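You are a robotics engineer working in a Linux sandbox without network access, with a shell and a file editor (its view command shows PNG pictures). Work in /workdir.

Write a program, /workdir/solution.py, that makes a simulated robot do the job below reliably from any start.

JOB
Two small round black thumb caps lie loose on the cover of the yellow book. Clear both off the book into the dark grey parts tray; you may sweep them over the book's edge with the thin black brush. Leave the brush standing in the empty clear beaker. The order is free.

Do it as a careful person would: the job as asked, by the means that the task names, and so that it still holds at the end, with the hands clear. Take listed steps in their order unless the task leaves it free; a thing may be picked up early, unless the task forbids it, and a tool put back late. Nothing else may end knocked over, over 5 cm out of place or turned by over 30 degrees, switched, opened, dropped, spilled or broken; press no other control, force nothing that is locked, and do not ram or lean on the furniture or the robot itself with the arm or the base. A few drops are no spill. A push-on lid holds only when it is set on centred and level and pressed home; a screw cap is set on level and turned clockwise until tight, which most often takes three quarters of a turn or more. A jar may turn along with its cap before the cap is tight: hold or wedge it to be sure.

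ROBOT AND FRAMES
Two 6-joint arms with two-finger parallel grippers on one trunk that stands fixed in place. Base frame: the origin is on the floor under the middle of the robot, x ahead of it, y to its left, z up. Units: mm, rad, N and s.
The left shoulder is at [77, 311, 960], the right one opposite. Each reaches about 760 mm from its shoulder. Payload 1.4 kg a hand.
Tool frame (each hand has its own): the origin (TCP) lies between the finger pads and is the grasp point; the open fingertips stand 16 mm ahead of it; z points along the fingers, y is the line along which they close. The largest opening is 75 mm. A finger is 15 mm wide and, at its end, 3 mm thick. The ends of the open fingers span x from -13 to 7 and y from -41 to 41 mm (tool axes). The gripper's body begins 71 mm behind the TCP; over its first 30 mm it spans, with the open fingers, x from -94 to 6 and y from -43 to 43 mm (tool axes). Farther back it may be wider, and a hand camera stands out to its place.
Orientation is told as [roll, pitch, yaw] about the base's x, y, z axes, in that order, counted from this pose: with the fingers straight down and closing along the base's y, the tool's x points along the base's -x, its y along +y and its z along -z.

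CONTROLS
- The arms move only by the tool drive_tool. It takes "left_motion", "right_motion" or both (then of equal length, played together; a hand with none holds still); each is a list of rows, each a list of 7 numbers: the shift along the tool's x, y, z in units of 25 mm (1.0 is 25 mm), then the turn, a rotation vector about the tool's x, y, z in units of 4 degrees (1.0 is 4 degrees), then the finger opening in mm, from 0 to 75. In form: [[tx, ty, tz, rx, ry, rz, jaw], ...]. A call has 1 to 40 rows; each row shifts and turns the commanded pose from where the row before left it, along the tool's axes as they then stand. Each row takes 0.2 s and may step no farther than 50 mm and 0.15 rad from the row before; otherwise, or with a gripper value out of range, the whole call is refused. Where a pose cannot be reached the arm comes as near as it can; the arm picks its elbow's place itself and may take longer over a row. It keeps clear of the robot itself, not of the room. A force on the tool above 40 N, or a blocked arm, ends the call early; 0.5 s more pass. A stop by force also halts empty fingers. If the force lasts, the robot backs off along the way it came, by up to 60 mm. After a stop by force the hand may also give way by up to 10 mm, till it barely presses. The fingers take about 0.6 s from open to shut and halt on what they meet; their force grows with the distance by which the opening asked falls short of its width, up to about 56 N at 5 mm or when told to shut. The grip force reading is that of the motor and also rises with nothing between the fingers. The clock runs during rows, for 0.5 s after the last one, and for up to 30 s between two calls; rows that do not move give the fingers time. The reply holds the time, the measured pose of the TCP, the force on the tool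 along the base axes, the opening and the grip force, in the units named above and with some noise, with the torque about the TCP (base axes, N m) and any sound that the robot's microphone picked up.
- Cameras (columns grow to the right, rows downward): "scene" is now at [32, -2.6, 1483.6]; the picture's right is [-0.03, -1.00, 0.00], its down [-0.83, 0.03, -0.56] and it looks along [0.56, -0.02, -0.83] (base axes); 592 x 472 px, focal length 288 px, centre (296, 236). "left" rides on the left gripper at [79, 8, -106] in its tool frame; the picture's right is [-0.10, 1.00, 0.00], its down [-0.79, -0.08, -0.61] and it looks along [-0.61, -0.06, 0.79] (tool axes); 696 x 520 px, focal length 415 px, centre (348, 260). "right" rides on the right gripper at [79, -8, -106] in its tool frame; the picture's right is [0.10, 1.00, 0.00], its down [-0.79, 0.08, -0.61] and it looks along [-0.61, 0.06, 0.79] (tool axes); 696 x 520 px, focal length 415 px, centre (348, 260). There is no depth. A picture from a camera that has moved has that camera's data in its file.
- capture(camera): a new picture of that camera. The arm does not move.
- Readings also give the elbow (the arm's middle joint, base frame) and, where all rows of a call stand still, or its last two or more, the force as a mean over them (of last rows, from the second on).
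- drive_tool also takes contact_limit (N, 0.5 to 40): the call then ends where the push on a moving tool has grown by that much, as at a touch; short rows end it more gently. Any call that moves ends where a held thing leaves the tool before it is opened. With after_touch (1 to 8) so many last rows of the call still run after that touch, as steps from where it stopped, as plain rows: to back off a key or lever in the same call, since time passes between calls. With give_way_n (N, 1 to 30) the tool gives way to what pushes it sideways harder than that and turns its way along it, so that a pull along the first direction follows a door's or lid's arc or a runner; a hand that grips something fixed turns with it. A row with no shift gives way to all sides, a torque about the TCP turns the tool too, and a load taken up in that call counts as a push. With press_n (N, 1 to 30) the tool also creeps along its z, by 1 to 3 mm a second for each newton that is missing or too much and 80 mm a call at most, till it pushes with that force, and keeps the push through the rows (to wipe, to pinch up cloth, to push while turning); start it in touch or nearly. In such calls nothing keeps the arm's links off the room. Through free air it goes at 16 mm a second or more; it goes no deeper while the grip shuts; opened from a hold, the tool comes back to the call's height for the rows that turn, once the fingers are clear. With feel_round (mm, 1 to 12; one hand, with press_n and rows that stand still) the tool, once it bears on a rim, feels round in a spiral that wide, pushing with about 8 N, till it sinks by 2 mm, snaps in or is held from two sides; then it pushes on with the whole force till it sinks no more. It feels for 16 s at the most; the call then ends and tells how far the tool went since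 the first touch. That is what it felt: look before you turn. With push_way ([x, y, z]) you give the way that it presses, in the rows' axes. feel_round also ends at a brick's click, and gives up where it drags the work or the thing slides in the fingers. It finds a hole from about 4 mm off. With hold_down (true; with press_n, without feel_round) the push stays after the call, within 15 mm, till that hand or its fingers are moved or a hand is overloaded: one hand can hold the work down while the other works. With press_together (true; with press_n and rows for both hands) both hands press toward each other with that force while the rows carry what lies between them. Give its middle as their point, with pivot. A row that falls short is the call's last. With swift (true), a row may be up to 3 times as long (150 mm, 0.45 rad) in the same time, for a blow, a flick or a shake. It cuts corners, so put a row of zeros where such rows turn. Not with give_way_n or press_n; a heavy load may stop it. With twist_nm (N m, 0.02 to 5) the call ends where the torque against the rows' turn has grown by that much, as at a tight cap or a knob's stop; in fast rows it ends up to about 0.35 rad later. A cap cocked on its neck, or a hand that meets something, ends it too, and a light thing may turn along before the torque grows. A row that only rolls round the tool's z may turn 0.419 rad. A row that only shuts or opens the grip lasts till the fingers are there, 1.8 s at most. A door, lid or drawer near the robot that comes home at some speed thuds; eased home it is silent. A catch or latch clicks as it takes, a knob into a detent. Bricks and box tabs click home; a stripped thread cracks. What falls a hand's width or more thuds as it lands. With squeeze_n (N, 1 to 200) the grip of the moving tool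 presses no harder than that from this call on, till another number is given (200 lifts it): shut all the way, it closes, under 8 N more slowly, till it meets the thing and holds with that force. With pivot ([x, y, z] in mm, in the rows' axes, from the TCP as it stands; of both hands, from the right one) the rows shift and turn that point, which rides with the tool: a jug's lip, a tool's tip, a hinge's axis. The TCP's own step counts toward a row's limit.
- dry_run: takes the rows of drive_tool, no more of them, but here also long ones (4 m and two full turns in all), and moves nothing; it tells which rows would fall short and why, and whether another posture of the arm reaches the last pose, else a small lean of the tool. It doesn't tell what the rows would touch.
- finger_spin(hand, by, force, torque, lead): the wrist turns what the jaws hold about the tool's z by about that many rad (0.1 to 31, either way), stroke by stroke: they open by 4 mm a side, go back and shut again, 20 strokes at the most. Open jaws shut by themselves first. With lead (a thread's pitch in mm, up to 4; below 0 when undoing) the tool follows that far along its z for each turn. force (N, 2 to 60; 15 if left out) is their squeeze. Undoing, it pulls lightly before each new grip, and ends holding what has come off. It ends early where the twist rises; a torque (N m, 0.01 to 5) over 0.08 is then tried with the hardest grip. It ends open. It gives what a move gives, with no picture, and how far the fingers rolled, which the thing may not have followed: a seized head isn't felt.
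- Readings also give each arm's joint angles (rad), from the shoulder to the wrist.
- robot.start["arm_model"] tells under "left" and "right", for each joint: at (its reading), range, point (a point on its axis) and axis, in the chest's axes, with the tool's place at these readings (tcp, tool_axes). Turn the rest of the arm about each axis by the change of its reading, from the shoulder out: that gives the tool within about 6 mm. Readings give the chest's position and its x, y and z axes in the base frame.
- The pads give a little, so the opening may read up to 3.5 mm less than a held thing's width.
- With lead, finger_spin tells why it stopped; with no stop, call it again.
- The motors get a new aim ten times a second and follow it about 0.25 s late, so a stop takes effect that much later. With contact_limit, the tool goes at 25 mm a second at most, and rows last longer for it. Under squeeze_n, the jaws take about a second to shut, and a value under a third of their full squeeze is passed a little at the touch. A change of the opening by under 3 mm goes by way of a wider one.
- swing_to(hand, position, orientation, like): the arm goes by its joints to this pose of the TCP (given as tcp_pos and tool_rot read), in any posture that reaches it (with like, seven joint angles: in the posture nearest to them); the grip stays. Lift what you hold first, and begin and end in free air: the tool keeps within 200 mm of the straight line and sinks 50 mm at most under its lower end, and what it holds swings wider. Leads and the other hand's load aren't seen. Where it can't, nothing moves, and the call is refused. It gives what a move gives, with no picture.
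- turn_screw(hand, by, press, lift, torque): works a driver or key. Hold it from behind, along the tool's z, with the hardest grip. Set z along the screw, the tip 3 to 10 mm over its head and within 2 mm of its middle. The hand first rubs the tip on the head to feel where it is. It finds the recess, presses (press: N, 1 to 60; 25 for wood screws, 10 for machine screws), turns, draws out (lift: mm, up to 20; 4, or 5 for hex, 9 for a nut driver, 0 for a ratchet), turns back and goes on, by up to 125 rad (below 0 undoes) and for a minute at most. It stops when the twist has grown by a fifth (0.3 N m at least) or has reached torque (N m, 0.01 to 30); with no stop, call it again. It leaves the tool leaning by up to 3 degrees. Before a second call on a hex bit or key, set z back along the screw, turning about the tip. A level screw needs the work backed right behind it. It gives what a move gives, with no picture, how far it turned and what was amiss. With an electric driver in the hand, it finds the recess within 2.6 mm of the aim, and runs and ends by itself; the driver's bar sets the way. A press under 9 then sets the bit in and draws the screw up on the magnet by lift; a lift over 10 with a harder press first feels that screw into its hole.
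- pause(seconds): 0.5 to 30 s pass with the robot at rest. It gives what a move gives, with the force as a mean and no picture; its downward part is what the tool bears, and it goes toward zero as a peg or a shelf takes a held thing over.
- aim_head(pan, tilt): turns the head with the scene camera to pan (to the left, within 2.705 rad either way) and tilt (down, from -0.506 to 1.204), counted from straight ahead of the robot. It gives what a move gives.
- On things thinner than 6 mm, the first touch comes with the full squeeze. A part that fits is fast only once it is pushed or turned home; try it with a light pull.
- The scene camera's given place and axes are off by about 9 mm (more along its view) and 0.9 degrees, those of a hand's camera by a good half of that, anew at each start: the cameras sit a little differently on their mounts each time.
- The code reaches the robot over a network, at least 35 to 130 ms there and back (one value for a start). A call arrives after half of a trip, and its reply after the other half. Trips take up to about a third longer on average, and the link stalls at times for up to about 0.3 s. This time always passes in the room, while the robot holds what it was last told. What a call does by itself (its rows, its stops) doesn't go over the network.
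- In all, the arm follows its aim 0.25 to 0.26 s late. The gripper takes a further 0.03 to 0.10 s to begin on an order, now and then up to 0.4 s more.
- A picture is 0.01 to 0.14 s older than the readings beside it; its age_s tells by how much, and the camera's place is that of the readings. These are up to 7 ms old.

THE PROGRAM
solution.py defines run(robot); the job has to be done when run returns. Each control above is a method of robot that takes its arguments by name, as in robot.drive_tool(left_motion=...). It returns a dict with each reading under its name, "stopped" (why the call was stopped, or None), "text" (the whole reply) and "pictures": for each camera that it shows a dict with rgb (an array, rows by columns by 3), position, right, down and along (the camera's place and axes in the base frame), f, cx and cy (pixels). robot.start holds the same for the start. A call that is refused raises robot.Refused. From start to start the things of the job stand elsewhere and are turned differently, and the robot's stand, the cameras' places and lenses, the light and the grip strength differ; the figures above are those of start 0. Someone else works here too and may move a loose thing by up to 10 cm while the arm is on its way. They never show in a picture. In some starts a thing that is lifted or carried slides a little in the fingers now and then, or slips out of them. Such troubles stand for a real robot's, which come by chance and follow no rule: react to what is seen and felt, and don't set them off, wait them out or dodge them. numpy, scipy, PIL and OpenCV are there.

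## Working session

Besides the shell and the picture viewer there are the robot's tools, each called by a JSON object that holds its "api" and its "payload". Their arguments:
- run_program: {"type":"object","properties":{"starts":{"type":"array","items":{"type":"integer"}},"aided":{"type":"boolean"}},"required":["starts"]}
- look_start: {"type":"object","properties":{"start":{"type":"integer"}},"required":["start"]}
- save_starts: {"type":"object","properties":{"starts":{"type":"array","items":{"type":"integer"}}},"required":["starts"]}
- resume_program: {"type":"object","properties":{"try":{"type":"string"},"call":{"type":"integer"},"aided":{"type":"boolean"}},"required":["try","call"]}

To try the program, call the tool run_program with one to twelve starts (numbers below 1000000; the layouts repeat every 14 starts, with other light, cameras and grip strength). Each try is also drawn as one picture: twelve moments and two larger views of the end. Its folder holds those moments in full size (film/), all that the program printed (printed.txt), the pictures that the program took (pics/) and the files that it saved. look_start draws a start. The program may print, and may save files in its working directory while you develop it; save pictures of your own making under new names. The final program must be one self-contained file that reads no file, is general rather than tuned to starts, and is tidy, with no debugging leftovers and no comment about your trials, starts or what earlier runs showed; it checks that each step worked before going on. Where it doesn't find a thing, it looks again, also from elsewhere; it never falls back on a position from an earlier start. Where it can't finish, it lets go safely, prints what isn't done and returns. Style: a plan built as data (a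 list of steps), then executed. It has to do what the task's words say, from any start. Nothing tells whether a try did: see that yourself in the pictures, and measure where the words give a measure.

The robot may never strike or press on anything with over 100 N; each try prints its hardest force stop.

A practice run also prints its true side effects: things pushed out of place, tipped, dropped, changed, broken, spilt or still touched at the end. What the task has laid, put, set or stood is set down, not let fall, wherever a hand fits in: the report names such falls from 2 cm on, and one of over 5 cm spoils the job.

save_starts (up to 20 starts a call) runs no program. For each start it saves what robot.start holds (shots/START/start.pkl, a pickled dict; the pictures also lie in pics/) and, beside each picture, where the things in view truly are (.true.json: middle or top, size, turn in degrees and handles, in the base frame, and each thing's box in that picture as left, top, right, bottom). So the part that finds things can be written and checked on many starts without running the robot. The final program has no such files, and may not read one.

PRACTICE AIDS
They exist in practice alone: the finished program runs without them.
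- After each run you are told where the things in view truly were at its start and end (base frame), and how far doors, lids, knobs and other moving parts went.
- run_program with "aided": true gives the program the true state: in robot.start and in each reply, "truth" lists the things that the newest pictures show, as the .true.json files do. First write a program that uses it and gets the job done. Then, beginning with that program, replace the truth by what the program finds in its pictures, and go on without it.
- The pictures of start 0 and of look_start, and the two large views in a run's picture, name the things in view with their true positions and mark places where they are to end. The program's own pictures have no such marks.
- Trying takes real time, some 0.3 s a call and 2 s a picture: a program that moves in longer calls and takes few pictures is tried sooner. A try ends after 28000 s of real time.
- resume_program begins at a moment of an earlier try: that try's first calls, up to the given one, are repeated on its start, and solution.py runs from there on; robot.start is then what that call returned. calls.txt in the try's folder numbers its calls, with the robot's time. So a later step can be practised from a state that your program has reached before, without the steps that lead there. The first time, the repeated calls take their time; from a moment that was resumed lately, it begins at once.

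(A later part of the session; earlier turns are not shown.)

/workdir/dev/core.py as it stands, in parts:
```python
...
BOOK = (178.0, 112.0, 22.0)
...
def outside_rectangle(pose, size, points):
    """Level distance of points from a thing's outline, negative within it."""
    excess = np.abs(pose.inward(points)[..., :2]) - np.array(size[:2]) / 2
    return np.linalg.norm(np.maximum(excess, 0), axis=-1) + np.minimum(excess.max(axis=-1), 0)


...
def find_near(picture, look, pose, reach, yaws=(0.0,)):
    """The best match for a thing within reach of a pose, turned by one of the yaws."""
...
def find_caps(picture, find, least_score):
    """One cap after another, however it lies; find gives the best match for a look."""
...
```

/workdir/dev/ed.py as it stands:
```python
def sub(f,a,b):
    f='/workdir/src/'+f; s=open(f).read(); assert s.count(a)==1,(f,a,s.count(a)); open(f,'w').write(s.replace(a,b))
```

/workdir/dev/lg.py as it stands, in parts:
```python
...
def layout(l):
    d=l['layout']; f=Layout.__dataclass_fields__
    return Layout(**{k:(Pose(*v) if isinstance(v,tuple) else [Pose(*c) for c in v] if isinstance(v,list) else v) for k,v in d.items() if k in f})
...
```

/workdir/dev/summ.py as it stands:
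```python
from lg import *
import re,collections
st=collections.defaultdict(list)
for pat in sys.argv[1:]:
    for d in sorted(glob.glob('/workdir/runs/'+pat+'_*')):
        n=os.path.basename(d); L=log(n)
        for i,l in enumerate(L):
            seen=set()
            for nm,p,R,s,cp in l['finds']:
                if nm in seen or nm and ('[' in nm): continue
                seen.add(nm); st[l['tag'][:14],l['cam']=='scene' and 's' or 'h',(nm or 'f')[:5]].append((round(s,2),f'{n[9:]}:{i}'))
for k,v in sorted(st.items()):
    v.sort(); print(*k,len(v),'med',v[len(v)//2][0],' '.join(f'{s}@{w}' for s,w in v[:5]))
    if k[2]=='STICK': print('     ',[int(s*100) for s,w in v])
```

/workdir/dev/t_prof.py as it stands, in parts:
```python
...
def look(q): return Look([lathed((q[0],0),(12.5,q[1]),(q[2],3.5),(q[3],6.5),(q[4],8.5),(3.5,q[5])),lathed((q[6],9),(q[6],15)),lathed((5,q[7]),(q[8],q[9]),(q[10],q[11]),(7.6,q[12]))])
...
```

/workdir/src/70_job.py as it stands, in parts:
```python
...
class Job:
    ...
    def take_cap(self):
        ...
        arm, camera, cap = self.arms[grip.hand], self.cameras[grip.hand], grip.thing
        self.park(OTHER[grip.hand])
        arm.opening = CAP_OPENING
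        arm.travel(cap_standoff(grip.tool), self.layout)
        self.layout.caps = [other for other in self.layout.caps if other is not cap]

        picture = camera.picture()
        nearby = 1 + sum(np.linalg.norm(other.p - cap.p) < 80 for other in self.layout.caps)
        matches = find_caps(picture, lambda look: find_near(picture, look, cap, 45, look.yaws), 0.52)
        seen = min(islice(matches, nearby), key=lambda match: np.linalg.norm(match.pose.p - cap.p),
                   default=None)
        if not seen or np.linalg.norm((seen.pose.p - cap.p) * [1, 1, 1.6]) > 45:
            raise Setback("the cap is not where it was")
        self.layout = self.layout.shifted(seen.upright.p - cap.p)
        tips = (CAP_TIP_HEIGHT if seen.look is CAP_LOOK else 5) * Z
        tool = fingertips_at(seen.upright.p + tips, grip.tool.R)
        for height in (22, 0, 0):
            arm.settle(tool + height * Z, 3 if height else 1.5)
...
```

{"api": "run_program", "payload": {"starts": [101,202,48,53], "aided": true}}

```text
start 101: the program ran to its end; ended at 285 s after 132 calls; force stops 0; side effects: none; picture: runs/021_start101/film.png
truly, at the start (base frame, mm): thumb cap middle [601.0, 156.0, 794.0], turned 17.0 degrees; grey parts tray top [630.0, 26.0, 764.0], turned 0.0 degrees; thumb cap middle [646.0, 124.0, 794.0], turned -85.0 degrees; antistatic brush middle [517.0, -214.0, 758.0], turned 140.0 degrees; beaker top [667.0, -104.0, 754.0], turned -87.0 degrees; lab beaker middle [667.0, -102.0, 797.0], turned -87.0 degrees; parts tray middle [630.0, 26.0, 771.0], turned 0.0 degrees; paperback middle [584.0, 124.0, 774.0], turned 169.0 degrees; notebook middle [600.0, 100.0, 756.0], turned 0.0 degrees
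truly, at the end (base frame, mm): thumb cap middle [612.0, 13.0, 773.0], turned 14.0 degrees; grey parts tray top [630.0, 26.0, 764.0], turned 0.0 degrees; thumb cap middle [649.0, 35.0, 773.0], turned -64.0 degrees; antistatic brush middle [655.0, -119.0, 815.0], turned -141.0 degrees; beaker top [667.0, -104.0, 754.0], turned -87.0 degrees
truly, parts that move: thumb stick turns from 0 (shut) to 20 (open) degrees: -0 at the start, -0 to -0 on the way, -0 at the end; tweezer leg turns from 0 (shut) to 4 (open) degrees: -0 at the start, -0 to -0 on the way, -0 at the end; swivel cap turns from 0 (shut) to 360 (open) degrees: -0 at the start, -0 to -0 on the way, -0 at the end; flex contact pad turns from 0 (shut) to 50 (open) degrees: 1.5 at the start, 1.5 to 1.5 on the way, 1.5 at the end; thumb stick turns from 0 (shut) to 20 (open) degrees: -0 at the start, -0 to -0 on the way, -0 at the end; thumb stick turns from 0 (shut) to 20 (open) degrees: -0 at the start, -0 to -0 on the way, -0 at the end; ribbon cable turns from 0 (shut) to 50 (open) degrees: 0.1 at the start, 0.1 to 0.1 on the way, 0.1 at the end; ribbon loop turns from 0 (shut) to 50 (open) degrees: -0 at the start, -0 to -0 on the way, -0 at the end
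Setback on the way to 'both thumb caps in the tray': the held thing slipped out
Done: cameras calibrated
Done: head camera in line with the hands
Done: both thumb caps in the tray
Done: brush standing in the beaker
Done: hands clear

start 202: the program ran to its end; ended at 341 s after 139 calls; force stops 0; side effects: none; picture: runs/021_start202/film.png
truly, at the start (base frame, mm): thumb cap middle [573.0, 162.0, 794.0], turned 26.0 degrees; grey parts tray top [630.0, 76.0, 764.0], turned 0.0 degrees; thumb cap middle [610.0, 208.0, 794.0], turned 90.0 degrees; antistatic brush middle [506.0, -134.0, 758.0], turned -105.0 degrees
truly, at the end (base frame, mm): thumb cap middle [609.0, 73.0, 773.0], turned 51.0 degrees; grey parts tray top [630.0, 76.0, 764.0], turned 0.0 degrees; thumb cap middle [649.0, 72.0, 773.0], turned 80.0 degrees; antistatic brush middle [652.0, -248.0, 816.0], turned -148.0 degrees; beaker top [674.0, -256.0, 754.0], turned -78.0 degrees
truly, parts that move: thumb stick turns from 0 (shut) to 20 (open) degrees: -0 at the start, -0 to -0 on the way, -0 at the end; ribbon cable turns from 0 (shut) to 50 (open) degrees: 0.1 at the start, 0.1 to 0.1 on the way, 0.1 at the end; ribbon loop turns from 0 (shut) to 50 (open) degrees: -0 at the start, -0 to -0 on the way, -0 at the end; tweezer leg turns from 0 (shut) to 4 (open) degrees: -0 at the start, -0 to -0 on the way, -0 at the end; thumb stick turns from 0 (shut) to 20 (open) degrees: -0 at the start, -0 to -0 on the way, -0 at the end; thumb stick turns from 0 (shut) to 20 (open) degrees: -0 at the start, -0 to -0 on the way, -0 at the end; flex contact pad turns from 0 (shut) to 50 (open) degrees: 1.5 at the start, 1.5 to 1.5 on the way, 1.5 at the end; flex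 tail turns from 0 (shut) to 50 (open) degrees: -0 at the start, -0 to -0 on the way, -0 at the end
Setback on the way to 'both thumb caps in the tray': the cap is not where it was
Setback on the way to 'both thumb caps in the tray': the held thing slipped out
Done: cameras calibrated
Done: head camera in line with the hands
Done: both thumb caps in the tray
Done: brush standing in the beaker
Done: hands clear

start 48: the program ran to its end; ended at 905 s after 274 calls; force stops 0; side effects: none; picture: runs/021_start48/film.png
truly, at the start (base frame, mm): thumb cap middle [573.0, 162.0, 794.0], turned 26.0 degrees; grey parts tray top [630.0, 76.0, 764.0], turned 0.0 degrees; thumb cap middle [610.0, 208.0, 794.0], turned 90.0 degrees; antistatic brush middle [506.0, -134.0, 758.0], turned -105.0 degrees; beaker top [674.0, -256.0, 754.0], turned -78.0 degrees; lab beaker middle [674.0, -254.0, 797.0], turned -78.0 degrees; parts tray middle [630.0, 76.0, 771.0], turned 0.0 degrees
truly, at the end (base frame, mm): thumb cap middle [559.0, 94.0, 772.0], turned 18.0 degrees; grey parts tray top [630.0, 76.0, 764.0], turned 0.0 degrees; thumb cap middle [643.0, 73.0, 773.0], turned 78.0 degrees; antistatic brush middle [656.0, -267.0, 816.0], turned 170.0 degrees; beaker top [674.0, -256.0, 754.0], turned -78.0 degrees
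truly, parts that move: thumb stick turns from 0 (shut) to 20 (open) degrees: -0 at the start, -0 to -0 on the way, -0 at the end; ribbon cable turns from 0 (shut) to 50 (open) degrees: 0.1 at the start, 0.1 to 0.1 on the way, 0.1 at the end; tweezer leg turns from 0 (shut) to 4 (open) degrees: -0 at the start, -0 to -0 on the way, -0 at the end; ribbon loop turns from 0 (shut) to 50 (open) degrees: -0 at the start, -0 to -0 on the way, -0 at the end; flex contact pad turns from 0 (shut) to 50 (open) degrees: 1.5 at the start, 1.5 to 1.5 on the way, 1.5 at the end; flex tail turns from 0 (shut) to 50 (open) degrees: -0 at the start, -0 to -0 on the way, -0 at the end; thumb stick turns from 0 (shut) to 20 (open) degrees: -0 at the start, -0 to -0 on the way, -0 at the end; thumb stick turns from 0 (shut) to 20 (open) degrees: -0 at the start, -0 to -0 on the way, -0 at the end
Setback on the way to 'both thumb caps in the tray': the held thing slipped out
Setback on the way to 'both thumb caps in the tray': the cap is not where it was
Setback on the way to 'both thumb caps in the tray': a thumb cap is not in sight
Setback on the way to 'both thumb caps in the tray': the cap is not where it was
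Setback on the way to 'both thumb caps in the tray': no hand can take a cap to the tray
Setback on the way to 'both thumb caps in the tray': a thumb cap is not in sight
Setback on the way to 'both thumb caps in the tray': no hand can take a cap to the tray
Setback on the way to 'both thumb caps in the tray': the cap is not where it was
Setback on the way to 'both thumb caps in the tray': no hand can take a cap to the tray
Setback on the way to 'both thumb caps in the tray': the cap is not where it was
Setback on the way to 'both thumb caps in the tray': a thumb cap is not in sight
Done: cameras calibrated
Done: head camera in line with the hands
NOT done: both thumb caps in the tray
Done: brush standing in the beaker
Done: hands clear

start 53: the program ran to its end; ended at 367 s after 163 calls; force stops 0; side effects: none; picture: runs/021_start53/film.png
truly, at the start (base frame, mm): thumb cap middle [522.0, 62.0, 794.0], turned 68.0 degrees; grey parts tray top [630.0, -24.0, 764.0], turned 0.0 degrees; thumb cap middle [601.0, 98.0, 794.0], turned -125.0 degrees; antistatic brush middle [530.0, -262.0, 758.0], turned -83.0 degrees; beaker top [682.0, -248.0, 754.0], turned -179.0 degrees; parts tray middle [630.0, -24.0, 771.0], turned 0.0 degrees; lab beaker middle [684.0, -248.0, 797.0], turned -179.0 degrees; paperback middle [584.0, 74.0, 774.0], turned 170.0 degrees; notebook middle [600.0, 50.0, 756.0], turned 0.0 degrees
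truly, at the end (base frame, mm): thumb cap middle [616.0, -12.0, 773.0], turned -97.0 degrees; grey parts tray top [638.0, -21.0, 764.0], turned 1.0 degrees; thumb cap middle [664.0, -24.0, 773.0], turned -123.0 degrees; antistatic brush middle [688.0, -247.0, 817.0], turned -28.0 degrees; beaker top [682.0, -248.0, 754.0], turned -179.0 degrees
truly, parts that move: thumb stick turns from 0 (shut) to 20 (open) degrees: -0 at the start, -0 to -0 on the way, -0 at the end; ribbon loop turns from 0 (shut) to 50 (open) degrees: -0 at the start, -0 to -0 on the way, -0 at the end; tweezer leg turns from 0 (shut) to 4 (open) degrees: -0 at the start, -0 to -0 on the way, -0 at the end; thumb stick turns from 0 (shut) to 20 (open) degrees: -0 at the start, -0 to -0 on the way, -0 at the end; thumb stick turns from 0 (shut) to 20 (open) degrees: -0 at the start, -0 to -0 on the way, -0 at the end; ribbon cable turns from 0 (shut) to 50 (open) degrees: 0.1 at the start, 0.1 to 0.1 on the way, 0.1 at the end; flex contact pad turns from 0 (shut) to 50 (open) degrees: 1.5 at the start, 1.5 to 1.5 on the way, 1.5 at the end; flex tail turns from 0 (shut) to 50 (open) degrees: -0 at the start, -0 to -0 on the way, -0 at the end
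Setback on the way to 'both thumb caps in the tray': the held thing slipped out
Setback on the way to 'both thumb caps in the tray': the fingers missed
Done: cameras calibrated
Done: head camera in line with the hands
Done: both thumb caps in the tray
Done: brush standing in the beaker
Done: hands clear
```

```bash
cd /workdir && ./py dev/tr.py 101 3 8 | cut -c1-170; echo; ./py dev/tr.py 53 9 32 | cut -c1-190; echo; ./py dev/tr.py 48 | grep -E "take_cap|Setb" | cut -c1-170
```

```text
3 #7 survey s <> G.71(702,-142,759) b.91(567,-257,732) Bk.85 T.84(687,-13,747) N.30
4 #9 align_head r <> T.70(641,35,773)
5 #12 align_head l <> T.77(637,10,780)
6 #15 survey s <> G.73(673,-113,758) b.91(538,-227,731) Bk.85 T.84(658,17,747) N.29
   -> True
7 #17 caps_in_tr l <601,156,785 646,124,785> T.69(639,10,780) c.91(658,115,788) c.89(611,147,790)
8 #19 take_cap l <601,156,785 646,124,785> c.90(648,120,800)

9 #23 take_cap r <522,62,785 601,98,785> c.88(524,57,781)
10 #25 take_cap r <522,62,785 601,98,785> c.88(524,57,782)
   width 16.6 right tool [520.   53.4 804.6] tilt 40 cost 1.2
   Setback on the way to 'both thumb caps in the tray': the held thing slipped out
   [72s #30] recover
   [72s #30] put_back
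   [72s #30] release
11 #36 survey s <> G.60(683,-255,750) b.85(517,-261,767) Bk.89 T.78(644,-31,745) N.26
12 #38 caps_in_tr r <556,-72,746^63 601,98,785> T.70(627,-38,755) c.87(601,92,782) c2.54(634,10,774)
13 #41 caps_in_tr l <556,-72,746^63 601,98,785> T.67(634,-17,753) c.89(599,95,792) c.70(580,-96,731) c1.64(547,-61,768) c2.82(552,-71,761)
14 #44 take_cap r <556,-72,746^63 601,98,785> c.86(602,96,781)
15 #47 take_cap r <556,-72,746^63 601,98,785> c.89(603,96,781)
16 #53 take_cap r <556,-72,746^63 601,98,785> c.82(603,98,781)
   width 16.6 right tool [595.6  93.1 805.1] tilt 52 cost 1.8
17 #57 set_cap_in r <556,-72,746^63 577,-46,820> T.42(635,-26,752)
   [142s #60] release
18 #65 caps_in_tr r <556,-72,746^63 657,-26,764> T.74(627,-37,756) IN1.00(660,-31,753)
19 #68 caps_in_tr l <556,-72,746^63 657,-26,764> T.67(633,-17,753) IN1.00(663,-30,753) c1.57(548,-47,761) c2.52(548,-47,762) c.69(586,-95,716) c1.65(554,-57,752) c2.83(557,-66,747)
20 #71 take_cap r <556,-72,746^63 657,-26,764> c.54(550,-78,768) c1.56(553,-77,751) c2.66(563,-71,745)
21 #73 take_cap r <556,-72,746^63 657,-26,764> c2.59(568,-68,745)
22 #79 take_cap r <556,-72,746^63 658,-26,764> c2.53(570,-67,744)
23 #85 take_cap r <556,-72,746^63 658,-25,764> c2.52(569,-66,743)
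   Setback on the way to 'both thumb caps in the tray': the fingers missed
   [197s #87] recover
24 #92 survey s <> G.59(682,-251,754) b.84(519,-261,764) Bk.91 T.81(635,-23,770) N.31
25 #94 caps_in_tr l <550,-80,750 664,-24,764> T.67(640,-14,754) IN1.00(664,-24,764)
26 #97 caps_in_tr r <550,-80,750 664,-24,764> T.64(637,-32,755) IN1.00(664,-25,764) c.73(548,-83,756) c2.71(552,-82,750)
27 #99 take_cap r <550,-80,750 664,-24,764> c.72(548,-85,745) c1.52(542,-92,750) c2.53(543,-96,750)
28 #103 take_cap r <550,-80,750 664,-24,764> c.85(548,-82,746)
29 #109 take_cap r <550,-80,750 664,-24,764> c.76(549,-81,745)
   width 16.6 right tool [548.  -86.2 773.6] tilt 37 cost 2.0
30 #113 set_cap_in r <594,-41,815^4 664,-24,764> T.44(639,-23,756)
   [267s #117] release
31 #122 caps_in_tr r <616,-12,764 664,-24,764> T.68(636,-33,756) IN1.00(618,-13,757) IN1.00(663,-27,757)
   -> True
32 #125 survey s <> G.58(682,-251,753) b.83(520,-261,764) Bk.92 T.82(634,-23,771) N.30

8 #20 take_cap l <573,162,785 610,208,785> c.93(574,163,788) c.87(614,208,785)
9 #22 take_cap l <573,162,785 610,208,785> c.88(574,160,787)
10 #24 take_cap l <573,162,785 610,208,785> c.88(576,160,786)
   Setback on the way to 'both thumb caps in the tray': the held thing slipped out
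16 #48 take_cap l <559,94,763 610,208,785> c.86(614,206,786)
17 #51 take_cap l <559,94,763 610,208,785> c.88(613,206,786)
18 #53 take_cap l <559,94,763 610,208,785> c.86(613,209,786)
23 #73 take_cap l <559,94,763 643,73,764> c.46(558,91,767) c2.59(569,42,725)
   Setback on the way to 'both thumb caps in the tray': the cap is not where it was
   Setback on the way to 'both thumb caps in the tray': a thumb cap is not in sight
35 #107 take_cap l <559,94,763 643,73,764> c.45(557,95,770)
   Setback on the way to 'both thumb caps in the tray': the cap is not where it was
   Setback on the way to 'both thumb caps in the tray': no hand can take a cap to the tray
   Setback on the way to 'both thumb caps in the tray': a thumb cap is not in sight
   Setback on the way to 'both thumb caps in the tray': no hand can take a cap to the tray
72 #212 take_cap l <559,94,763 643,73,764> c.49(557,93,769)
   Setback on the way to 'both thumb caps in the tray': the cap is not where it was
   Setback on the way to 'both thumb caps in the tray': no hand can take a cap to the tray
83 #242 take_cap l <559,94,763 643,73,764> c.47(559,90,767)
   Setback on the way to 'both thumb caps in the tray': the cap is not where it was
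   Setback on the way to 'both thumb caps in the tray': a thumb cap is not in sight
```

```bash
cd /workdir && ./py - <<'E'
from ed import sub
sub('70_job.py','''        matches = find_caps(picture, lambda look: find_near(picture, look, cap, 45, look.yaws), 0.52)
''','''        on_book = outside_rectangle(self.layout.book, BOOK, cap.p) < 5
        matches = find_caps(picture, lambda look: find_near(picture, look, cap, 45, look.yaws),
                            0.52 if on_book else 0.4)
''')
E
./mkdev
```

```text
(no output)
```

{"api": "run_program", "payload": {"starts": [104,105,106,107,108,109,110,111,112,113,114,115], "aided": true}}

```text
start 104: the program ran to its end; ended at 265 s after 110 calls; force stops 0; side effects: none; picture: runs/022_start104/film.png
truly, at the start (base frame, mm): thumb cap middle [573.0, 162.0, 794.0], turned 26.0 degrees; grey parts tray top [630.0, 76.0, 764.0], turned 0.0 degrees; thumb cap middle [610.0, 208.0, 794.0], turned 90.0 degrees; antistatic brush middle [506.0, -134.0, 758.0], turned -105.0 degrees; lab beaker middle [674.0, -254.0, 797.0], turned -78.0 degrees; parts tray middle [630.0, 76.0, 771.0], turned 0.0 degrees
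truly, at the end (base frame, mm): thumb cap middle [647.0, 71.0, 773.0], turned 18.0 degrees; grey parts tray top [630.0, 76.0, 764.0], turned 0.0 degrees; thumb cap middle [608.0, 75.0, 773.0], turned 78.0 degrees; antistatic brush middle [658.0, -269.0, 816.0], turned -145.0 degrees; beaker top [674.0, -256.0, 754.0], turned -78.0 degrees
truly, parts that move: thumb stick turns from 0 (shut) to 20 (open) degrees: -0 at the start, -0 to -0 on the way, -0 at the end; ribbon cable turns from 0 (shut) to 50 (open) degrees: 0.1 at the start, 0.1 to 0.1 on the way, 0.1 at the end; tweezer leg turns from 0 (shut) to 4 (open) degrees: -0 at the start, -0 to -0 on the way, -0 at the end; ribbon loop turns from 0 (shut) to 50 (open) degrees: -0 at the start, -0 to -0 on the way, -0 at the end; thumb stick turns from 0 (shut) to 20 (open) degrees: -0 at the start, -0 to -0 on the way, -0 at the end; thumb stick turns from 0 (shut) to 20 (open) degrees: -0 at the start, -0 to -0 on the way, -0 at the end; flex contact pad turns from 0 (shut) to 50 (open) degrees: 1.5 at the start, 1.5 to 1.5 on the way, 1.5 at the end; flex tail turns from 0 (shut) to 50 (open) degrees: -0 at the start, -0 to -0 on the way, -0 at the end
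Setback on the way to 'both thumb caps in the tray': the cap is not where it was
Done: cameras calibrated
Done: head camera in line with the hands
Done: both thumb caps in the tray
Done: brush standing in the beaker
Done: hands clear

start 105: the program ran to its end; ended at 226 s after 99 calls; force stops 0; side effects: none; picture: runs/022_start105/film.png
truly, at the start (base frame, mm): thumb cap middle [465.0, 177.0, 794.0], turned 18.0 degrees; grey parts tray top [580.0, 76.0, 764.0], turned 0.0 degrees; thumb cap middle [536.0, 144.0, 794.0], turned -75.0 degrees; antistatic brush middle [496.0, -135.0, 758.0], turned 40.0 degrees; beaker top [634.0, -50.0, 754.0], turned 74.0 degrees; lab beaker middle [633.0, -52.0, 797.0], turned 74.0 degrees; parts tray middle [580.0, 76.0, 771.0], turned 0.0 degrees; paperback middle [534.0, 174.0, 774.0], turned 172.0 degrees; notebook middle [550.0, 150.0, 756.0], turned 0.0 degrees
truly, at the end (base frame, mm): thumb cap middle [560.0, 75.0, 773.0], turned 12.0 degrees; grey parts tray top [580.0, 76.0, 764.0], turned 0.0 degrees; thumb cap middle [598.0, 68.0, 773.0], turned -81.0 degrees; antistatic brush middle [635.0, -46.0, 817.0], turned 56.0 degrees; beaker top [634.0, -50.0, 754.0], turned 74.0 degrees; paperback middle [534.0, 174.0, 774.0], turned 171.0 degrees
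truly, parts that move: thumb stick turns from 0 (shut) to 20 (open) degrees: -0 at the start, -0 to -0 on the way, -0 at the end; tweezer leg turns from 0 (shut) to 4 (open) degrees: -0 at the start, -0 to -0 on the way, -0 at the end; thumb stick turns from 0 (shut) to 20 (open) degrees: -0 at the start, -0 to -0 on the way, -0 at the end; swivel cap turns from 0 (shut) to 360 (open) degrees: -0 at the start, -0 to -0 on the way, -0 at the end; thumb stick turns from 0 (shut) to 20 (open) degrees: -0 at the start, -0 to -0 on the way, -0 at the end; ribbon cable turns from 0 (shut) to 50 (open) degrees: 0.1 at the start, 0.1 to 0.1 on the way, 0.1 at the end; ribbon loop turns from 0 (shut) to 50 (open) degrees: -0 at the start, -0 to -0 on the way, -0 at the end; flex contact pad turns from 0 (shut) to 50 (open) degrees: 1.5 at the start, 1.5 to 1.5 on the way, 1.5 at the end
Done: cameras calibrated
Done: head camera in line with the hands
Done: both thumb caps in the tray
Done: brush standing in the beaker
Done: hands clear

start 106: the program ran to its end; ended at 241 s after 93 calls; force stops 0; side effects: none; picture: runs/022_start106/film.png
truly, at the start (base frame, mm): thumb cap middle [465.0, 191.0, 794.0], turned -164.0 degrees; grey parts tray top [580.0, 76.0, 764.0], turned 0.0 degrees; thumb cap middle [590.0, 167.0, 794.0], turned -60.0 degrees; antistatic brush middle [492.0, -197.0, 758.0], turned 83.0 degrees; beaker top [577.0, -128.0, 754.0], turned 142.0 degrees; lab beaker middle [578.0, -129.0, 797.0], turned 142.0 degrees; parts tray middle [580.0, 76.0, 771.0], turned 0.0 degrees
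truly, at the end (base frame, mm): thumb cap middle [559.0, 75.0, 773.0], turned -172.0 degrees; grey parts tray top [580.0, 76.0, 764.0], turned 0.0 degrees; thumb cap middle [597.0, 66.0, 773.0], turned -71.0 degrees; antistatic brush middle [559.0, -128.0, 820.0], turned -24.0 degrees; beaker top [577.0, -128.0, 754.0], turned 142.0 degrees; paperback middle [534.0, 174.0, 774.0], turned 171.0 degrees
truly, parts that move: thumb stick turns from 0 (shut) to 20 (open) degrees: -0 at the start, -0 to -0 on the way, -0 at the end; ribbon cable turns from 0 (shut) to 50 (open) degrees: 0.1 at the start, 0.1 to 0.1 on the way, 0.1 at the end; ribbon loop turns from 0 (shut) to 50 (open) degrees: -0 at the start, -0 to -0 on the way, -0 at the end; tweezer leg turns from 0 (shut) to 4 (open) degrees: -0 at the start, -0 to -0 on the way, -0 at the end; thumb stick turns from 0 (shut) to 20 (open) degrees: -0 at the start, -0 to -0 on the way, -0 at the end; thumb stick turns from 0 (shut) to 20 (open) degrees: -0 at the start, -0 to -0 on the way, -0 at the end; flex contact pad turns from 0 (shut) to 50 (open) degrees: 1.5 at the start, 1.5 to 1.5 on the way, 1.5 at the end; flex tail turns from 0 (shut) to 50 (open) degrees: -0 at the start, -0 to -0 on the way, -0 at the end
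Done: cameras calibrated
Done: head camera in line with the hands
Done: both thumb caps in the tray
Done: brush standing in the beaker
Done: hands clear

start 107: the program ran to its end; ended at 295 s after 124 calls; force stops 0; side effects: none; picture: runs/022_start107/film.png
truly, at the start (base frame, mm): thumb cap middle [588.0, 85.0, 794.0], turned -17.0 degrees; grey parts tray top [630.0, 26.0, 764.0], turned 0.0 degrees; thumb cap middle [521.0, 74.0, 794.0], turned -60.0 degrees; antistatic brush middle [523.0, -100.0, 758.0], turned 167.0 degrees; beaker top [633.0, -249.0, 754.0], turned -95.0 degrees; lab beaker middle [633.0, -247.0, 797.0], turned -95.0 degrees; parts tray middle [630.0, 26.0, 771.0], turned 0.0 degrees; paperback middle [584.0, 124.0, 774.0], turned 174.0 degrees; notebook middle [600.0, 100.0, 756.0], turned 0.0 degrees
truly, at the end (base frame, mm): thumb cap middle [647.0, 35.0, 773.0], turned -23.0 degrees; grey parts tray top [631.0, 27.0, 764.0], turned 0.0 degrees; thumb cap middle [616.0, 16.0, 773.0], turned -57.0 degrees; antistatic brush middle [622.0, -265.0, 815.0], turned -139.0 degrees; beaker top [633.0, -249.0, 754.0], turned -95.0 degrees
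truly, parts that move: thumb stick turns from 0 (shut) to 20 (open) degrees: -0 at the start, -0 to -0 on the way, -0 at the end; ribbon cable turns from 0 (shut) to 50 (open) degrees: 0.1 at the start, 0.1 to 0.1 on the way, 0.1 at the end; ribbon loop turns from 0 (shut) to 50 (open) degrees: -0 at the start, -0 to -0 on the way, -0 at the end; tweezer leg turns from 0 (shut) to 4 (open) degrees: -0 at the start, -0 to -0 on the way, -0 at the end; thumb stick turns from 0 (shut) to 20 (open) degrees: -0 at the start, -0 to -0 on the way, -0 at the end; thumb stick turns from 0 (shut) to 20 (open) degrees: -0 at the start, -0 to -0 on the way, -0 at the end; flex contact pad turns from 0 (shut) to 50 (open) degrees: 1.5 at the start, 1.5 to 1.5 on the way, 1.5 at the end; swivel cap turns from 0 (shut) to 360 (open) degrees: -0 at the start, -0 to -0 on the way, -0 at the end
Setback on the way to 'both thumb caps in the tray': the cap is not where it was
Done: cameras calibrated
Done: head camera in line with the hands
Done: both thumb caps in the tray
Done: brush standing in the beaker
Done: hands clear

start 108: the program ran to its end; ended at 261 s after 105 calls; force stops 0; side effects: none; picture: runs/022_start108/film.png
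truly, at the start (base frame, mm): thumb cap middle [500.0, 89.0, 794.0], turned 60.0 degrees; grey parts tray top [580.0, 27.0, 764.0], turned 0.0 degrees; thumb cap middle [570.0, 118.0, 794.0], turned 167.0 degrees; antistatic brush middle [476.0, -147.0, 758.0], turned 163.0 degrees; beaker top [595.0, -203.0, 754.0], turned -176.0 degrees; lab beaker middle [597.0, -203.0, 797.0], turned -176.0 degrees; parts tray middle [580.0, 27.0, 771.0], turned 0.0 degrees; paperback middle [534.0, 124.0, 774.0], turned 172.0 degrees; notebook middle [550.0, 100.0, 756.0], turned 0.0 degrees
truly, at the end (base frame, mm): thumb cap middle [598.0, 17.0, 773.0], turned 58.0 degrees; grey parts tray top [581.0, 26.0, 764.0], turned 0.0 degrees; thumb cap middle [558.0, 18.0, 773.0], turned 151.0 degrees; antistatic brush middle [587.0, -210.0, 816.0], turned 162.0 degrees; beaker top [595.0, -203.0, 754.0], turned -176.0 degrees
truly, parts that move: thumb stick turns from 0 (shut) to 20 (open) degrees: -0 at the start, -0 to -0 on the way, -0 at the end; ribbon cable turns from 0 (shut) to 50 (open) degrees: 0.1 at the start, 0.1 to 0.1 on the way, 0.1 at the end; ribbon loop turns from 0 (shut) to 50 (open) degrees: -0 at the start, -0 to -0 on the way, -0 at the end; thumb stick turns from 0 (shut) to 20 (open) degrees: -0 at the start, -0 to -0 on the way, -0 at the end; thumb stick turns from 0 (shut) to 20 (open) degrees: -0 at the start, -0 to -0 on the way, -0 at the end; tweezer leg turns from 0 (shut) to 4 (open) degrees: -0 at the start, -0 to -0 on the way, -0 at the end; flex contact pad turns from 0 (shut) to 50 (open) degrees: 1.5 at the start, 1.5 to 1.5 on the way, 1.5 at the end; flex tail turns from 0 (shut) to 50 (open) degrees: -0 at the start, -0 to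 -0 on the way, -0 at the end
Setback on the way to 'both thumb caps in the tray': the cap is not where it was
Done: cameras calibrated
Done: head camera in line with the hands
Done: both thumb caps in the tray
Done: brush standing in the beaker
Done: hands clear

start 109: the program ran to its end; ended at 304 s after 123 calls; force stops 0; side effects: none; picture: runs/022_start109/film.png
truly, at the start (base frame, mm): thumb cap middle [522.0, 62.0, 794.0], turned 68.0 degrees; grey parts tray top [630.0, -24.0, 764.0], turned 0.0 degrees; thumb cap middle [601.0, 98.0, 794.0], turned -125.0 degrees; antistatic brush middle [530.0, -262.0, 758.0], turned -83.0 degrees; beaker top [682.0, -248.0, 754.0], turned -179.0 degrees; paperback middle [584.0, 74.0, 774.0], turned 170.0 degrees; notebook middle [600.0, 50.0, 756.0], turned 0.0 degrees; parts tray middle [630.0, -24.0, 771.0], turned 0.0 degrees
truly, at the end (base frame, mm): thumb cap middle [650.0, -19.0, 773.0], turned 56.0 degrees; grey parts tray top [630.0, -24.0, 764.0], turned 0.0 degrees; thumb cap middle [608.0, -22.0, 773.0], turned -105.0 degrees; antistatic brush middle [683.0, -245.0, 817.0], turned 87.0 degrees; beaker top [682.0, -248.0, 754.0], turned -179.0 degrees
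truly, parts that move: thumb stick turns from 0 (shut) to 20 (open) degrees: -0 at the start, -0 to -0 on the way, -0 at the end; ribbon cable turns from 0 (shut) to 50 (open) degrees: 0.1 at the start, 0.1 to 0.1 on the way, 0.1 at the end; ribbon loop turns from 0 (shut) to 50 (open) degrees: -0 at the start, -0 to -0 on the way, -0 at the end; thumb stick turns from 0 (shut) to 20 (open) degrees: -0 at the start, -0 to -0 on the way, -0 at the end; flex contact pad turns from 0 (shut) to 50 (open) degrees: 1.5 at the start, 1.5 to 1.5 on the way, 1.5 at the end; thumb stick turns from 0 (shut) to 20 (open) degrees: -0 at the start, -0 to -0 on the way, -0 at the end; tweezer leg turns from 0 (shut) to 4 (open) degrees: -0 at the start, -0 to -0 on the way, -0 at the end; flex tail turns from 0 (shut) to 50 (open) degrees: -0 at the start, -0 to -0 on the way, -0 at the end
Setback on the way to 'brush standing in the beaker': the held thing slipped out
Done: cameras calibrated
Done: head camera in line with the hands
Done: both thumb caps in the tray
Done: brush standing in the beaker
Done: hands clear

start 110: the program ran to its end; ended at 307 s after 119 calls; force stops 0; side effects: none; picture: runs/022_start110/film.png
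truly, at the start (base frame, mm): thumb cap middle [533.0, 43.0, 794.0], turned -114.0 degrees; grey parts tray top [630.0, -24.0, 764.0], turned 0.0 degrees; thumb cap middle [648.0, 121.0, 794.0], turned 118.0 degrees; antistatic brush middle [549.0, -309.0, 758.0], turned -116.0 degrees; beaker top [591.0, -158.0, 754.0], turned 110.0 degrees; paperback middle [584.0, 74.0, 774.0], turned 170.0 degrees; notebook middle [600.0, 50.0, 756.0], turned 0.0 degrees; lab beaker middle [592.0, -160.0, 797.0], turned 110.0 degrees; parts tray middle [630.0, -24.0, 771.0], turned 0.0 degrees
truly, at the end (base frame, mm): thumb cap middle [651.0, -16.0, 773.0], turned -122.0 degrees; grey parts tray top [631.0, -23.0, 764.0], turned 0.0 degrees; thumb cap middle [609.0, -25.0, 773.0], turned 114.0 degrees; antistatic brush middle [583.0, -177.0, 815.0], turned -143.0 degrees; beaker top [591.0, -158.0, 754.0], turned 110.0 degrees
truly, parts that move: thumb stick turns from 0 (shut) to 20 (open) degrees: -0 at the start, -0 to -0 on the way, -0 at the end; ribbon cable turns from 0 (shut) to 50 (open) degrees: 0.1 at the start, 0.1 to 0.1 on the way, 0.1 at the end; ribbon loop turns from 0 (shut) to 50 (open) degrees: -0 at the start, -0 to -0 on the way, -0 at the end; tweezer leg turns from 0 (shut) to 4 (open) degrees: -0 at the start, -0 to -0 on the way, -0 at the end; thumb stick turns from 0 (shut) to 20 (open) degrees: -0 at the start, -0 to -0 on the way, -0 at the end; thumb stick turns from 0 (shut) to 20 (open) degrees: -0 at the start, -0 to -0 on the way, -0 at the end; flex contact pad turns from 0 (shut) to 50 (open) degrees: 1.5 at the start, 1.5 to 1.5 on the way, 1.5 at the end; flex tail turns from 0 (shut) to 50 (open) degrees: -0 at the start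, -0 to -0 on the way, -0 at the end
Setback on the way to 'brush standing in the beaker': the fingers missed
Done: cameras calibrated
Done: head camera in line with the hands
Done: both thumb caps in the tray
Done: brush standing in the beaker
Done: hands clear

start 111: the program ran to its end; ended at 242 s after 103 calls; force stops 0; side effects: none; picture: runs/022_start111/film.png
truly, at the start (base frame, mm): thumb cap middle [593.0, 113.0, 794.0], turned -168.0 degrees; grey parts tray top [630.0, 26.0, 764.0], turned 0.0 degrees; thumb cap middle [640.0, 130.0, 794.0], turned -29.0 degrees; antistatic brush middle [578.0, -74.0, 758.0], turned -167.0 degrees; beaker top [613.0, -279.0, 754.0], turned -130.0 degrees; paperback middle [584.0, 124.0, 774.0], turned 171.0 degrees; notebook middle [600.0, 100.0, 756.0], turned 0.0 degrees; lab beaker middle [614.0, -278.0, 797.0], turned -130.0 degrees; parts tray middle [630.0, 26.0, 771.0], turned 0.0 degrees
truly, at the end (base frame, mm): thumb cap middle [604.0, 27.0, 773.0], turned -164.0 degrees; grey parts tray top [630.0, 26.0, 764.0], turned 0.0 degrees; thumb cap middle [646.0, 19.0, 773.0], turned -9.0 degrees; antistatic brush middle [599.0, -295.0, 816.0], turned -138.0 degrees; beaker top [613.0, -279.0, 754.0], turned -130.0 degrees; lab beaker middle [614.0, -278.0, 797.0], turned -130.0 degrees
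truly, parts that move: thumb stick turns from 0 (shut) to 20 (open) degrees: -0 at the start, -0 to -0 on the way, -0 at the end; tweezer leg turns from 0 (shut) to 4 (open) degrees: -0 at the start, -0 to -0 on the way, -0 at the end; thumb stick turns from 0 (shut) to 20 (open) degrees: -0 at the start, -0 to -0 on the way, -0 at the end; swivel cap turns from 0 (shut) to 360 (open) degrees: -0 at the start, -0 to -0 on the way, -0 at the end; thumb stick turns from 0 (shut) to 20 (open) degrees: -0 at the start, -0 to -0 on the way, -0 at the end; ribbon cable turns from 0 (shut) to 50 (open) degrees: 0.1 at the start, 0.1 to 0.1 on the way, 0.1 at the end; ribbon loop turns from 0 (shut) to 50 (open) degrees: -0 at the start, -0 to -0 on the way, -0 at the end; flex contact pad turns from 0 (shut) to 50 (open) degrees: 1.5 at the start, 1.5 to 1.5 on the way, 1.5 at the end
Done: cameras calibrated
Done: head camera in line with the hands
Done: both thumb caps in the tray
Done: brush standing in the beaker
Done: hands clear

start 112: the program ran to its end; ended at 247 s after 107 calls; force stops 0; side effects: none; picture: runs/022_start112/film.png
truly, at the start (base frame, mm): thumb cap middle [630.0, 139.0, 794.0], turned -145.0 degrees; grey parts tray top [680.0, 27.0, 764.0], turned 0.0 degrees; thumb cap middle [689.0, 104.0, 794.0], turned 140.0 degrees; antistatic brush middle [534.0, -116.0, 758.0], turned -63.0 degrees; beaker top [710.0, -121.0, 754.0], turned -128.0 degrees; paperback middle [634.0, 124.0, 774.0], turned 171.0 degrees; notebook middle [650.0, 100.0, 756.0], turned 0.0 degrees; lab beaker middle [711.0, -120.0, 797.0], turned -128.0 degrees; parts tray middle [680.0, 27.0, 771.0], turned 0.0 degrees
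truly, at the end (base frame, mm): thumb cap middle [681.0, 17.0, 773.0], turned -134.0 degrees; grey parts tray top [680.0, 26.0, 764.0], turned 0.0 degrees; thumb cap middle [650.0, 34.0, 773.0], turned 153.0 degrees; antistatic brush middle [727.0, -115.0, 820.0], turned 73.0 degrees; beaker top [711.0, -121.0, 754.0], turned -128.0 degrees
truly, parts that move: tweezer leg turns from 0 (shut) to 4 (open) degrees: -0 at the start, -0 to -0 on the way, -0 at the end; swivel cap turns from 0 (shut) to 360 (open) degrees: -0 at the start, -0 to -0 on the way, -0 at the end; thumb stick turns from 0 (shut) to 20 (open) degrees: -0 at the start, -0 to -0 on the way, -0 at the end; ribbon cable turns from 0 (shut) to 50 (open) degrees: 0.1 at the start, 0.1 to 0.1 on the way, 0.1 at the end; ribbon loop turns from 0 (shut) to 50 (open) degrees: -0 at the start, -0 to -0 on the way, -0 at the end; flex contact pad turns from 0 (shut) to 50 (open) degrees: 1.5 at the start, 1.5 to 1.5 on the way, 1.5 at the end; thumb stick turns from 0 (shut) to 20 (open) degrees: -0 at the start, -0 to -0 on the way, -0 at the end; thumb stick turns from 0 (shut) to 20 (open) degrees: -0 at the start, -0 to -0 on the way, -0 at the end
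Done: cameras calibrated
Done: head camera in line with the hands
Done: both thumb caps in the tray
Done: brush standing in the beaker
Done: hands clear

start 113: the program ran to its end; ended at 236 s after 97 calls; force stops 0; side effects: none; picture: runs/022_start113/film.png
truly, at the start (base frame, mm): thumb cap middle [636.0, 226.0, 794.0], turned 77.0 degrees; grey parts tray top [630.0, 76.0, 764.0], turned 0.0 degrees; thumb cap middle [585.0, 133.0, 794.0], turned 49.0 degrees; antistatic brush middle [532.0, -89.0, 758.0], turned -157.0 degrees; beaker top [638.0, -258.0, 754.0], turned -98.0 degrees; paperback middle [584.0, 174.0, 774.0], turned 170.0 degrees; notebook middle [600.0, 150.0, 756.0], turned 0.0 degrees; lab beaker middle [638.0, -256.0, 797.0], turned -98.0 degrees; parts tray middle [630.0, 76.0, 771.0], turned 0.0 degrees
truly, at the end (base frame, mm): thumb cap middle [646.0, 69.0, 773.0], turned 61.0 degrees; grey parts tray top [631.0, 76.0, 764.0], turned 0.0 degrees; thumb cap middle [606.0, 75.0, 773.0], turned 46.0 degrees; antistatic brush middle [626.0, -273.0, 815.0], turned -124.0 degrees; beaker top [638.0, -258.0, 754.0], turned -98.0 degrees
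truly, parts that move: thumb stick turns from 0 (shut) to 20 (open) degrees: -0 at the start, -0 to -0 on the way, -0 at the end; ribbon cable turns from 0 (shut) to 50 (open) degrees: 0.1 at the start, 0.1 to 0.1 on the way, 0.1 at the end; tweezer leg turns from 0 (shut) to 4 (open) degrees: -0 at the start, -0 to -0 on the way, -0 at the end; ribbon loop turns from 0 (shut) to 50 (open) degrees: -0 at the start, -0 to -0 on the way, -0 at the end; thumb stick turns from 0 (shut) to 20 (open) degrees: -0 at the start, -0 to -0 on the way, -0 at the end; thumb stick turns from 0 (shut) to 20 (open) degrees: -0 at the start, -0 to -0 on the way, -0 at the end; flex contact pad turns from 0 (shut) to 50 (open) degrees: 1.5 at the start, 1.5 to 1.5 on the way, 1.5 at the end; flex tail turns from 0 (shut) to 50 (open) degrees: -0 at the start, -0 to -0 on the way, -0 at the end
Done: cameras calibrated
Done: head camera in line with the hands
Done: both thumb caps in the tray
Done: brush standing in the beaker
Done: hands clear

start 114: the program ran to its end; ended at 280 s after 110 calls; force stops 0; side effects: none; picture: runs/022_start114/film.png
truly, at the start (base frame, mm): thumb cap middle [622.0, 102.0, 794.0], turned 179.0 degrees; grey parts tray top [680.0, 26.0, 764.0], turned 0.0 degrees; thumb cap middle [593.0, 148.0, 794.0], turned -34.0 degrees; antistatic brush middle [671.0, -112.0, 758.0], turned 174.0 degrees; beaker top [618.0, -259.0, 754.0], turned -180.0 degrees; lab beaker middle [620.0, -259.0, 797.0], turned -180.0 degrees; paperback middle [634.0, 124.0, 774.0], turned 170.0 degrees; notebook middle [650.0, 100.0, 756.0], turned 0.0 degrees; parts tray middle [680.0, 26.0, 771.0], turned 0.0 degrees
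truly, at the end (base frame, mm): thumb cap middle [668.0, 33.0, 773.0], turned 168.0 degrees; grey parts tray top [680.0, 26.0, 764.0], turned 0.0 degrees; thumb cap middle [704.0, 18.0, 773.0], turned -26.0 degrees; antistatic brush middle [608.0, -276.0, 815.0], turned -126.0 degrees; beaker top [618.0, -259.0, 754.0], turned -179.0 degrees; lab beaker middle [620.0, -259.0, 797.0], turned -179.0 degrees
truly, parts that move: thumb stick turns from 0 (shut) to 20 (open) degrees: -0 at the start, -0 to -0 on the way, -0 at the end; ribbon cable turns from 0 (shut) to 50 (open) degrees: 0.1 at the start, 0.1 to 0.1 on the way, 0.1 at the end; tweezer leg turns from 0 (shut) to 4 (open) degrees: -0 at the start, -0 to -0 on the way, -0 at the end; ribbon loop turns from 0 (shut) to 50 (open) degrees: -0 at the start, -0 to -0 on the way, -0 at the end; flex contact pad turns from 0 (shut) to 50 (open) degrees: 1.5 at the start, 1.5 to 1.5 on the way, 1.5 at the end; thumb stick turns from 0 (shut) to 20 (open) degrees: -0 at the start, -0 to -0 on the way, -0 at the end; thumb stick turns from 0 (shut) to 20 (open) degrees: -0 at the start, -0 to -0 on the way, -0 at the end; swivel cap turns from 0 (shut) to 360 (open) degrees: -0 at the start, -0 to -0 on the way, -0 at the end
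Setback on the way to 'both thumb caps in the tray': the cap is not where it was
Done: cameras calibrated
Done: head camera in line with the hands
Done: both thumb caps in the tray
Done: brush standing in the beaker
Done: hands clear

start 115: the program ran to its end; ended at 271 s after 107 calls; force stops 0; side effects: none; picture: runs/022_start115/film.png
truly, at the start (base frame, mm): thumb cap middle [601.0, 156.0, 794.0], turned 17.0 degrees; grey parts tray top [630.0, 27.0, 764.0], turned 0.0 degrees; thumb cap middle [646.0, 124.0, 794.0], turned -85.0 degrees; antistatic brush middle [517.0, -214.0, 758.0], turned 140.0 degrees; beaker top [667.0, -104.0, 754.0], turned -87.0 degrees; paperback middle [584.0, 124.0, 774.0], turned 169.0 degrees; notebook middle [600.0, 100.0, 756.0], turned 0.0 degrees; parts tray middle [630.0, 27.0, 771.0], turned 0.0 degrees; lab beaker middle [667.0, -102.0, 797.0], turned -87.0 degrees
truly, at the end (base frame, mm): thumb cap middle [643.0, 12.0, 773.0], turned 35.0 degrees; grey parts tray top [630.0, 26.0, 764.0], turned 0.0 degrees; thumb cap middle [608.0, 23.0, 773.0], turned -96.0 degrees; antistatic brush middle [652.0, -116.0, 815.0], turned -131.0 degrees; beaker top [667.0, -104.0, 754.0], turned -87.0 degrees
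truly, parts that move: thumb stick turns from 0 (shut) to 20 (open) degrees: -0 at the start, -0 to -0 on the way, -0 at the end; tweezer leg turns from 0 (shut) to 4 (open) degrees: -0 at the start, -0 to -0 on the way, -0 at the end; swivel cap turns from 0 (shut) to 360 (open) degrees: -0 at the start, -0 to -0 on the way, -0 at the end; thumb stick turns from 0 (shut) to 20 (open) degrees: -0 at the start, -0 to -0 on the way, -0 at the end; thumb stick turns from 0 (shut) to 20 (open) degrees: -0 at the start, -0 to -0 on the way, -0 at the end; ribbon loop turns from 0 (shut) to 50 (open) degrees: -0 at the start, -0 to -0 on the way, -0 at the end; flex contact pad turns from 0 (shut) to 50 (open) degrees: 1.5 at the start, 1.5 to 1.5 on the way, 1.5 at the end; ribbon cable turns from 0 (shut) to 50 (open) degrees: 0.1 at the start, 0.1 to 0.1 on the way, 0.1 at the end
Setback on the way to 'both thumb caps in the tray': the cap is not where it was
Done: cameras calibrated
Done: head camera in line with the hands
Done: both thumb caps in the tray
Done: brush standing in the beaker
Done: hands clear
```

```bash
cd /workdir && for s in 104 107 108 114 115; do ./py dev/tr.py $s | grep -B2 Setback | grep -v Setback | cut -c1-150; done; echo; ./py dev/tr.py 109 | grep -B4 -A6 Setback | cut -c1-150; ./py dev/tr.py 110 | grep -B4 -A6 Setback | cut -c1-150; ./py dev/summ.py 022 | cut -c1-260
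```

```text
8 #20 take_cap l <573,162,785 610,208,785> c.94(572,163,789) c.87(610,208,788)
9 #22 take_cap l <530,173,785 610,208,785> c.27(579,163,791)
7 #18 caps_in_tr l <588,85,785 521,74,785> T.73(642,12,780) c.92(525,70,789) c.74(592,77,787) c2.75(588,79,791)
8 #21 take_cap r <588,85,785 554,124,785> c.88(587,80,778) c.82(554,119,777)
12 #37 caps_in_tr l <598,17,764 570,118,785> T.74(583,29,760) IN1.00(601,15,764) c.92(567,115,790)
13 #39 take_cap l <598,17,764 517,137,785> c.40(553,73,822) c1.56(552,70,817) c2.56(552,72,823)
7 #18 caps_in_tr l <622,102,785 593,148,785> T.72(671,31,754) c.94(591,154,787) c.90(621,109,785)
8 #20 take_cap l <622,102,785 636,134,785> c.85(636,142,775) c.80(623,110,773)
13 #39 caps_in_tr l <643,12,764 646,124,785> T.71(639,12,779) IN1.00(644,-2,776) c.67(646,111,799) c2.61(645,111,799)
14 #41 take_cap l <643,12,764 582,148,785> c.39(631,95,843)

18 #62 survey s <> G.43(692,-250,751) b.84(543,-270,733) Bk.87 T.79(647,-26,747) N.28
19 #63 brush_in_b s <530,-262,758^0> G.45(705,-254,739) st.10(718,-234,772)
20 #65 take_brush r <530,-262,758^0> b.91(522,-268,746)
21 #67 take_brush r <530,-262,758^0> f.67(529,-263,755)
   Setback on the way to 'brush standing in the beaker': the held thing slipped out
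   [181s #74] recover
   [181s #74] put_back
   [181s #74] release
22 #81 survey s <> G.47(686,-250,755) b.85(512,-259,766) Bk.88 T.80(648,-26,747) N.24
23 #82 brush_in_b s <521,-264,758^0> G.46(690,-251,752) st.09(677,-277,760)
24 #84 take_brush r <521,-264,758^0> b.90(514,-270,745)
18 #61 survey s <> G.83(599,-174,742) b.86(546,-321,752) Bk.93 T.84(626,-33,769) N.34
19 #62 brush_in_b s <549,-309,758^0> G.83(596,-173,746) st.25(640,-182,728)
20 #64 take_brush r <549,-309,758^0> b.91(544,-314,746)
21 #66 take_brush r <549,-309,758^0> f.69(547,-304,760)
   Setback on the way to 'brush standing in the beaker': the fingers missed
   [182s #74] recover
22 #79 survey s <> G.78(600,-176,746) b.88(508,-287,742) Bk.93 T.82(644,-38,752) N.32
23 #80 brush_in_b s <502,-269,758^0> G.76(588,-171,758) st.17(599,-204,740)
24 #82 take_brush r <502,-269,758^0> b.91(496,-275,746)
25 #84 take_brush r <502,-269,758^0> b.77(494,-278,744)
   width 12.8 right tool [ 466.6 -319.9  757.1] tilt 42 cost 0.5
align_head h TRAY_ 24 med 0.72 0.58@110:5 0.61@112:5 0.62@106:4 0.67@105:4 0.68@111:4
brush_in_beake h BEAKE 12 med 0.48 0.33@109:36 0.36@104:32 0.4@112:31 0.41@113:30 0.45@115:32
brush_in_beake h STICK 12 med 0.72 0.53@105:30 0.56@106:28 0.59@104:32 0.64@107:33 0.69@115:32
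      [53, 56, 59, 64, 69, 71, 72, 78, 78, 78, 83, 84]
brush_in_beake s BEAKE 26 med 0.56 0.3@113:29 0.31@111:31 0.32@109:35 0.35@107:32 0.35@112:30
brush_in_beake s STICK 26 med 0.25 0.08@104:23 0.09@109:23 0.1@109:19 0.1@112:20 0.13@114:22
      [8, 9, 10, 10, 13, 14, 14, 14, 16, 16, 17, 17, 21, 25, 50, 59, 64, 66, 73, 79, 80, 81, 86, 87, 88, 89]
calibrate_came h f 24 med 0.71 0.64@109:0 0.64@110:1 0.65@105:0 0.66@106:0 0.67@104:0
caps_in_tray h CAP_L 29 med 0.9 0.6@105:12 0.63@106:12 0.67@115:13 0.69@114:10 0.81@107:15
caps_in_tray h TRAY_ 53 med 0.72 0.63@106:29 0.66@112:7 0.67@115:7 0.68@112:12 0.68@112:32
set_cap_in_tra h TRAY_ 24 med 0.58 0.43@114:19 0.49@108:11 0.49@110:11 0.53@109:11 0.53@110:16
sight_brush h BEAKE 30 med 0.55 0.27@112:26 0.29@108:28 0.38@108:26 0.4@112:24 0.41@107:30
sight_brush h f 30 med 0.8 0.73@106:23 0.76@105:27 0.76@115:27 0.77@105:23 0.77@110:27
sight_brush s BEAKE 30 med 0.57 0.09@111:22 0.11@105:26 0.16@109:30 0.17@112:25 0.27@109:28
sight_brush s f 30 med 0.79 0.26@112:25 0.34@112:23 0.48@115:26 0.66@106:24 0.67@109:30
survey s BEAKE 59 med 0.58 0.18@109:32 0.27@112:27 0.3@109:33 0.32@109:34 0.32@112:29
survey s BOOK_ 55 med 0.88 0.78@112:3 0.78@112:6 0.78@113:6 0.79@107:9 0.79@113:3
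survey s BRUSH 59 med 0.85 0.48@112:28 0.49@111:30 0.5@106:26 0.51@112:27 0.51@112:29
survey s NOTEB 55 med 0.27 0.21@108:21 0.22@104:22 0.22@108:14 0.22@112:3 0.23@104:10
survey s TRAY_ 55 med 0.8 0.73@107:31 0.73@112:19 0.74@107:6 0.74@112:6 0.75@104:30
take_brush h BRUSH 23 med 0.89 0.65@115:25 0.7@107:24 0.77@110:25 0.8@113:20 0.81@111:20
take_brush h f 5 med 0.67 0.54@105:21 0.63@109:25 0.67@109:21 0.69@110:21 0.7@112:22
take_cap h CAP_L 80 med 0.87 0.27@104:9 0.38@112:15 0.39@115:14 0.4@108:13 0.42@115:11
```

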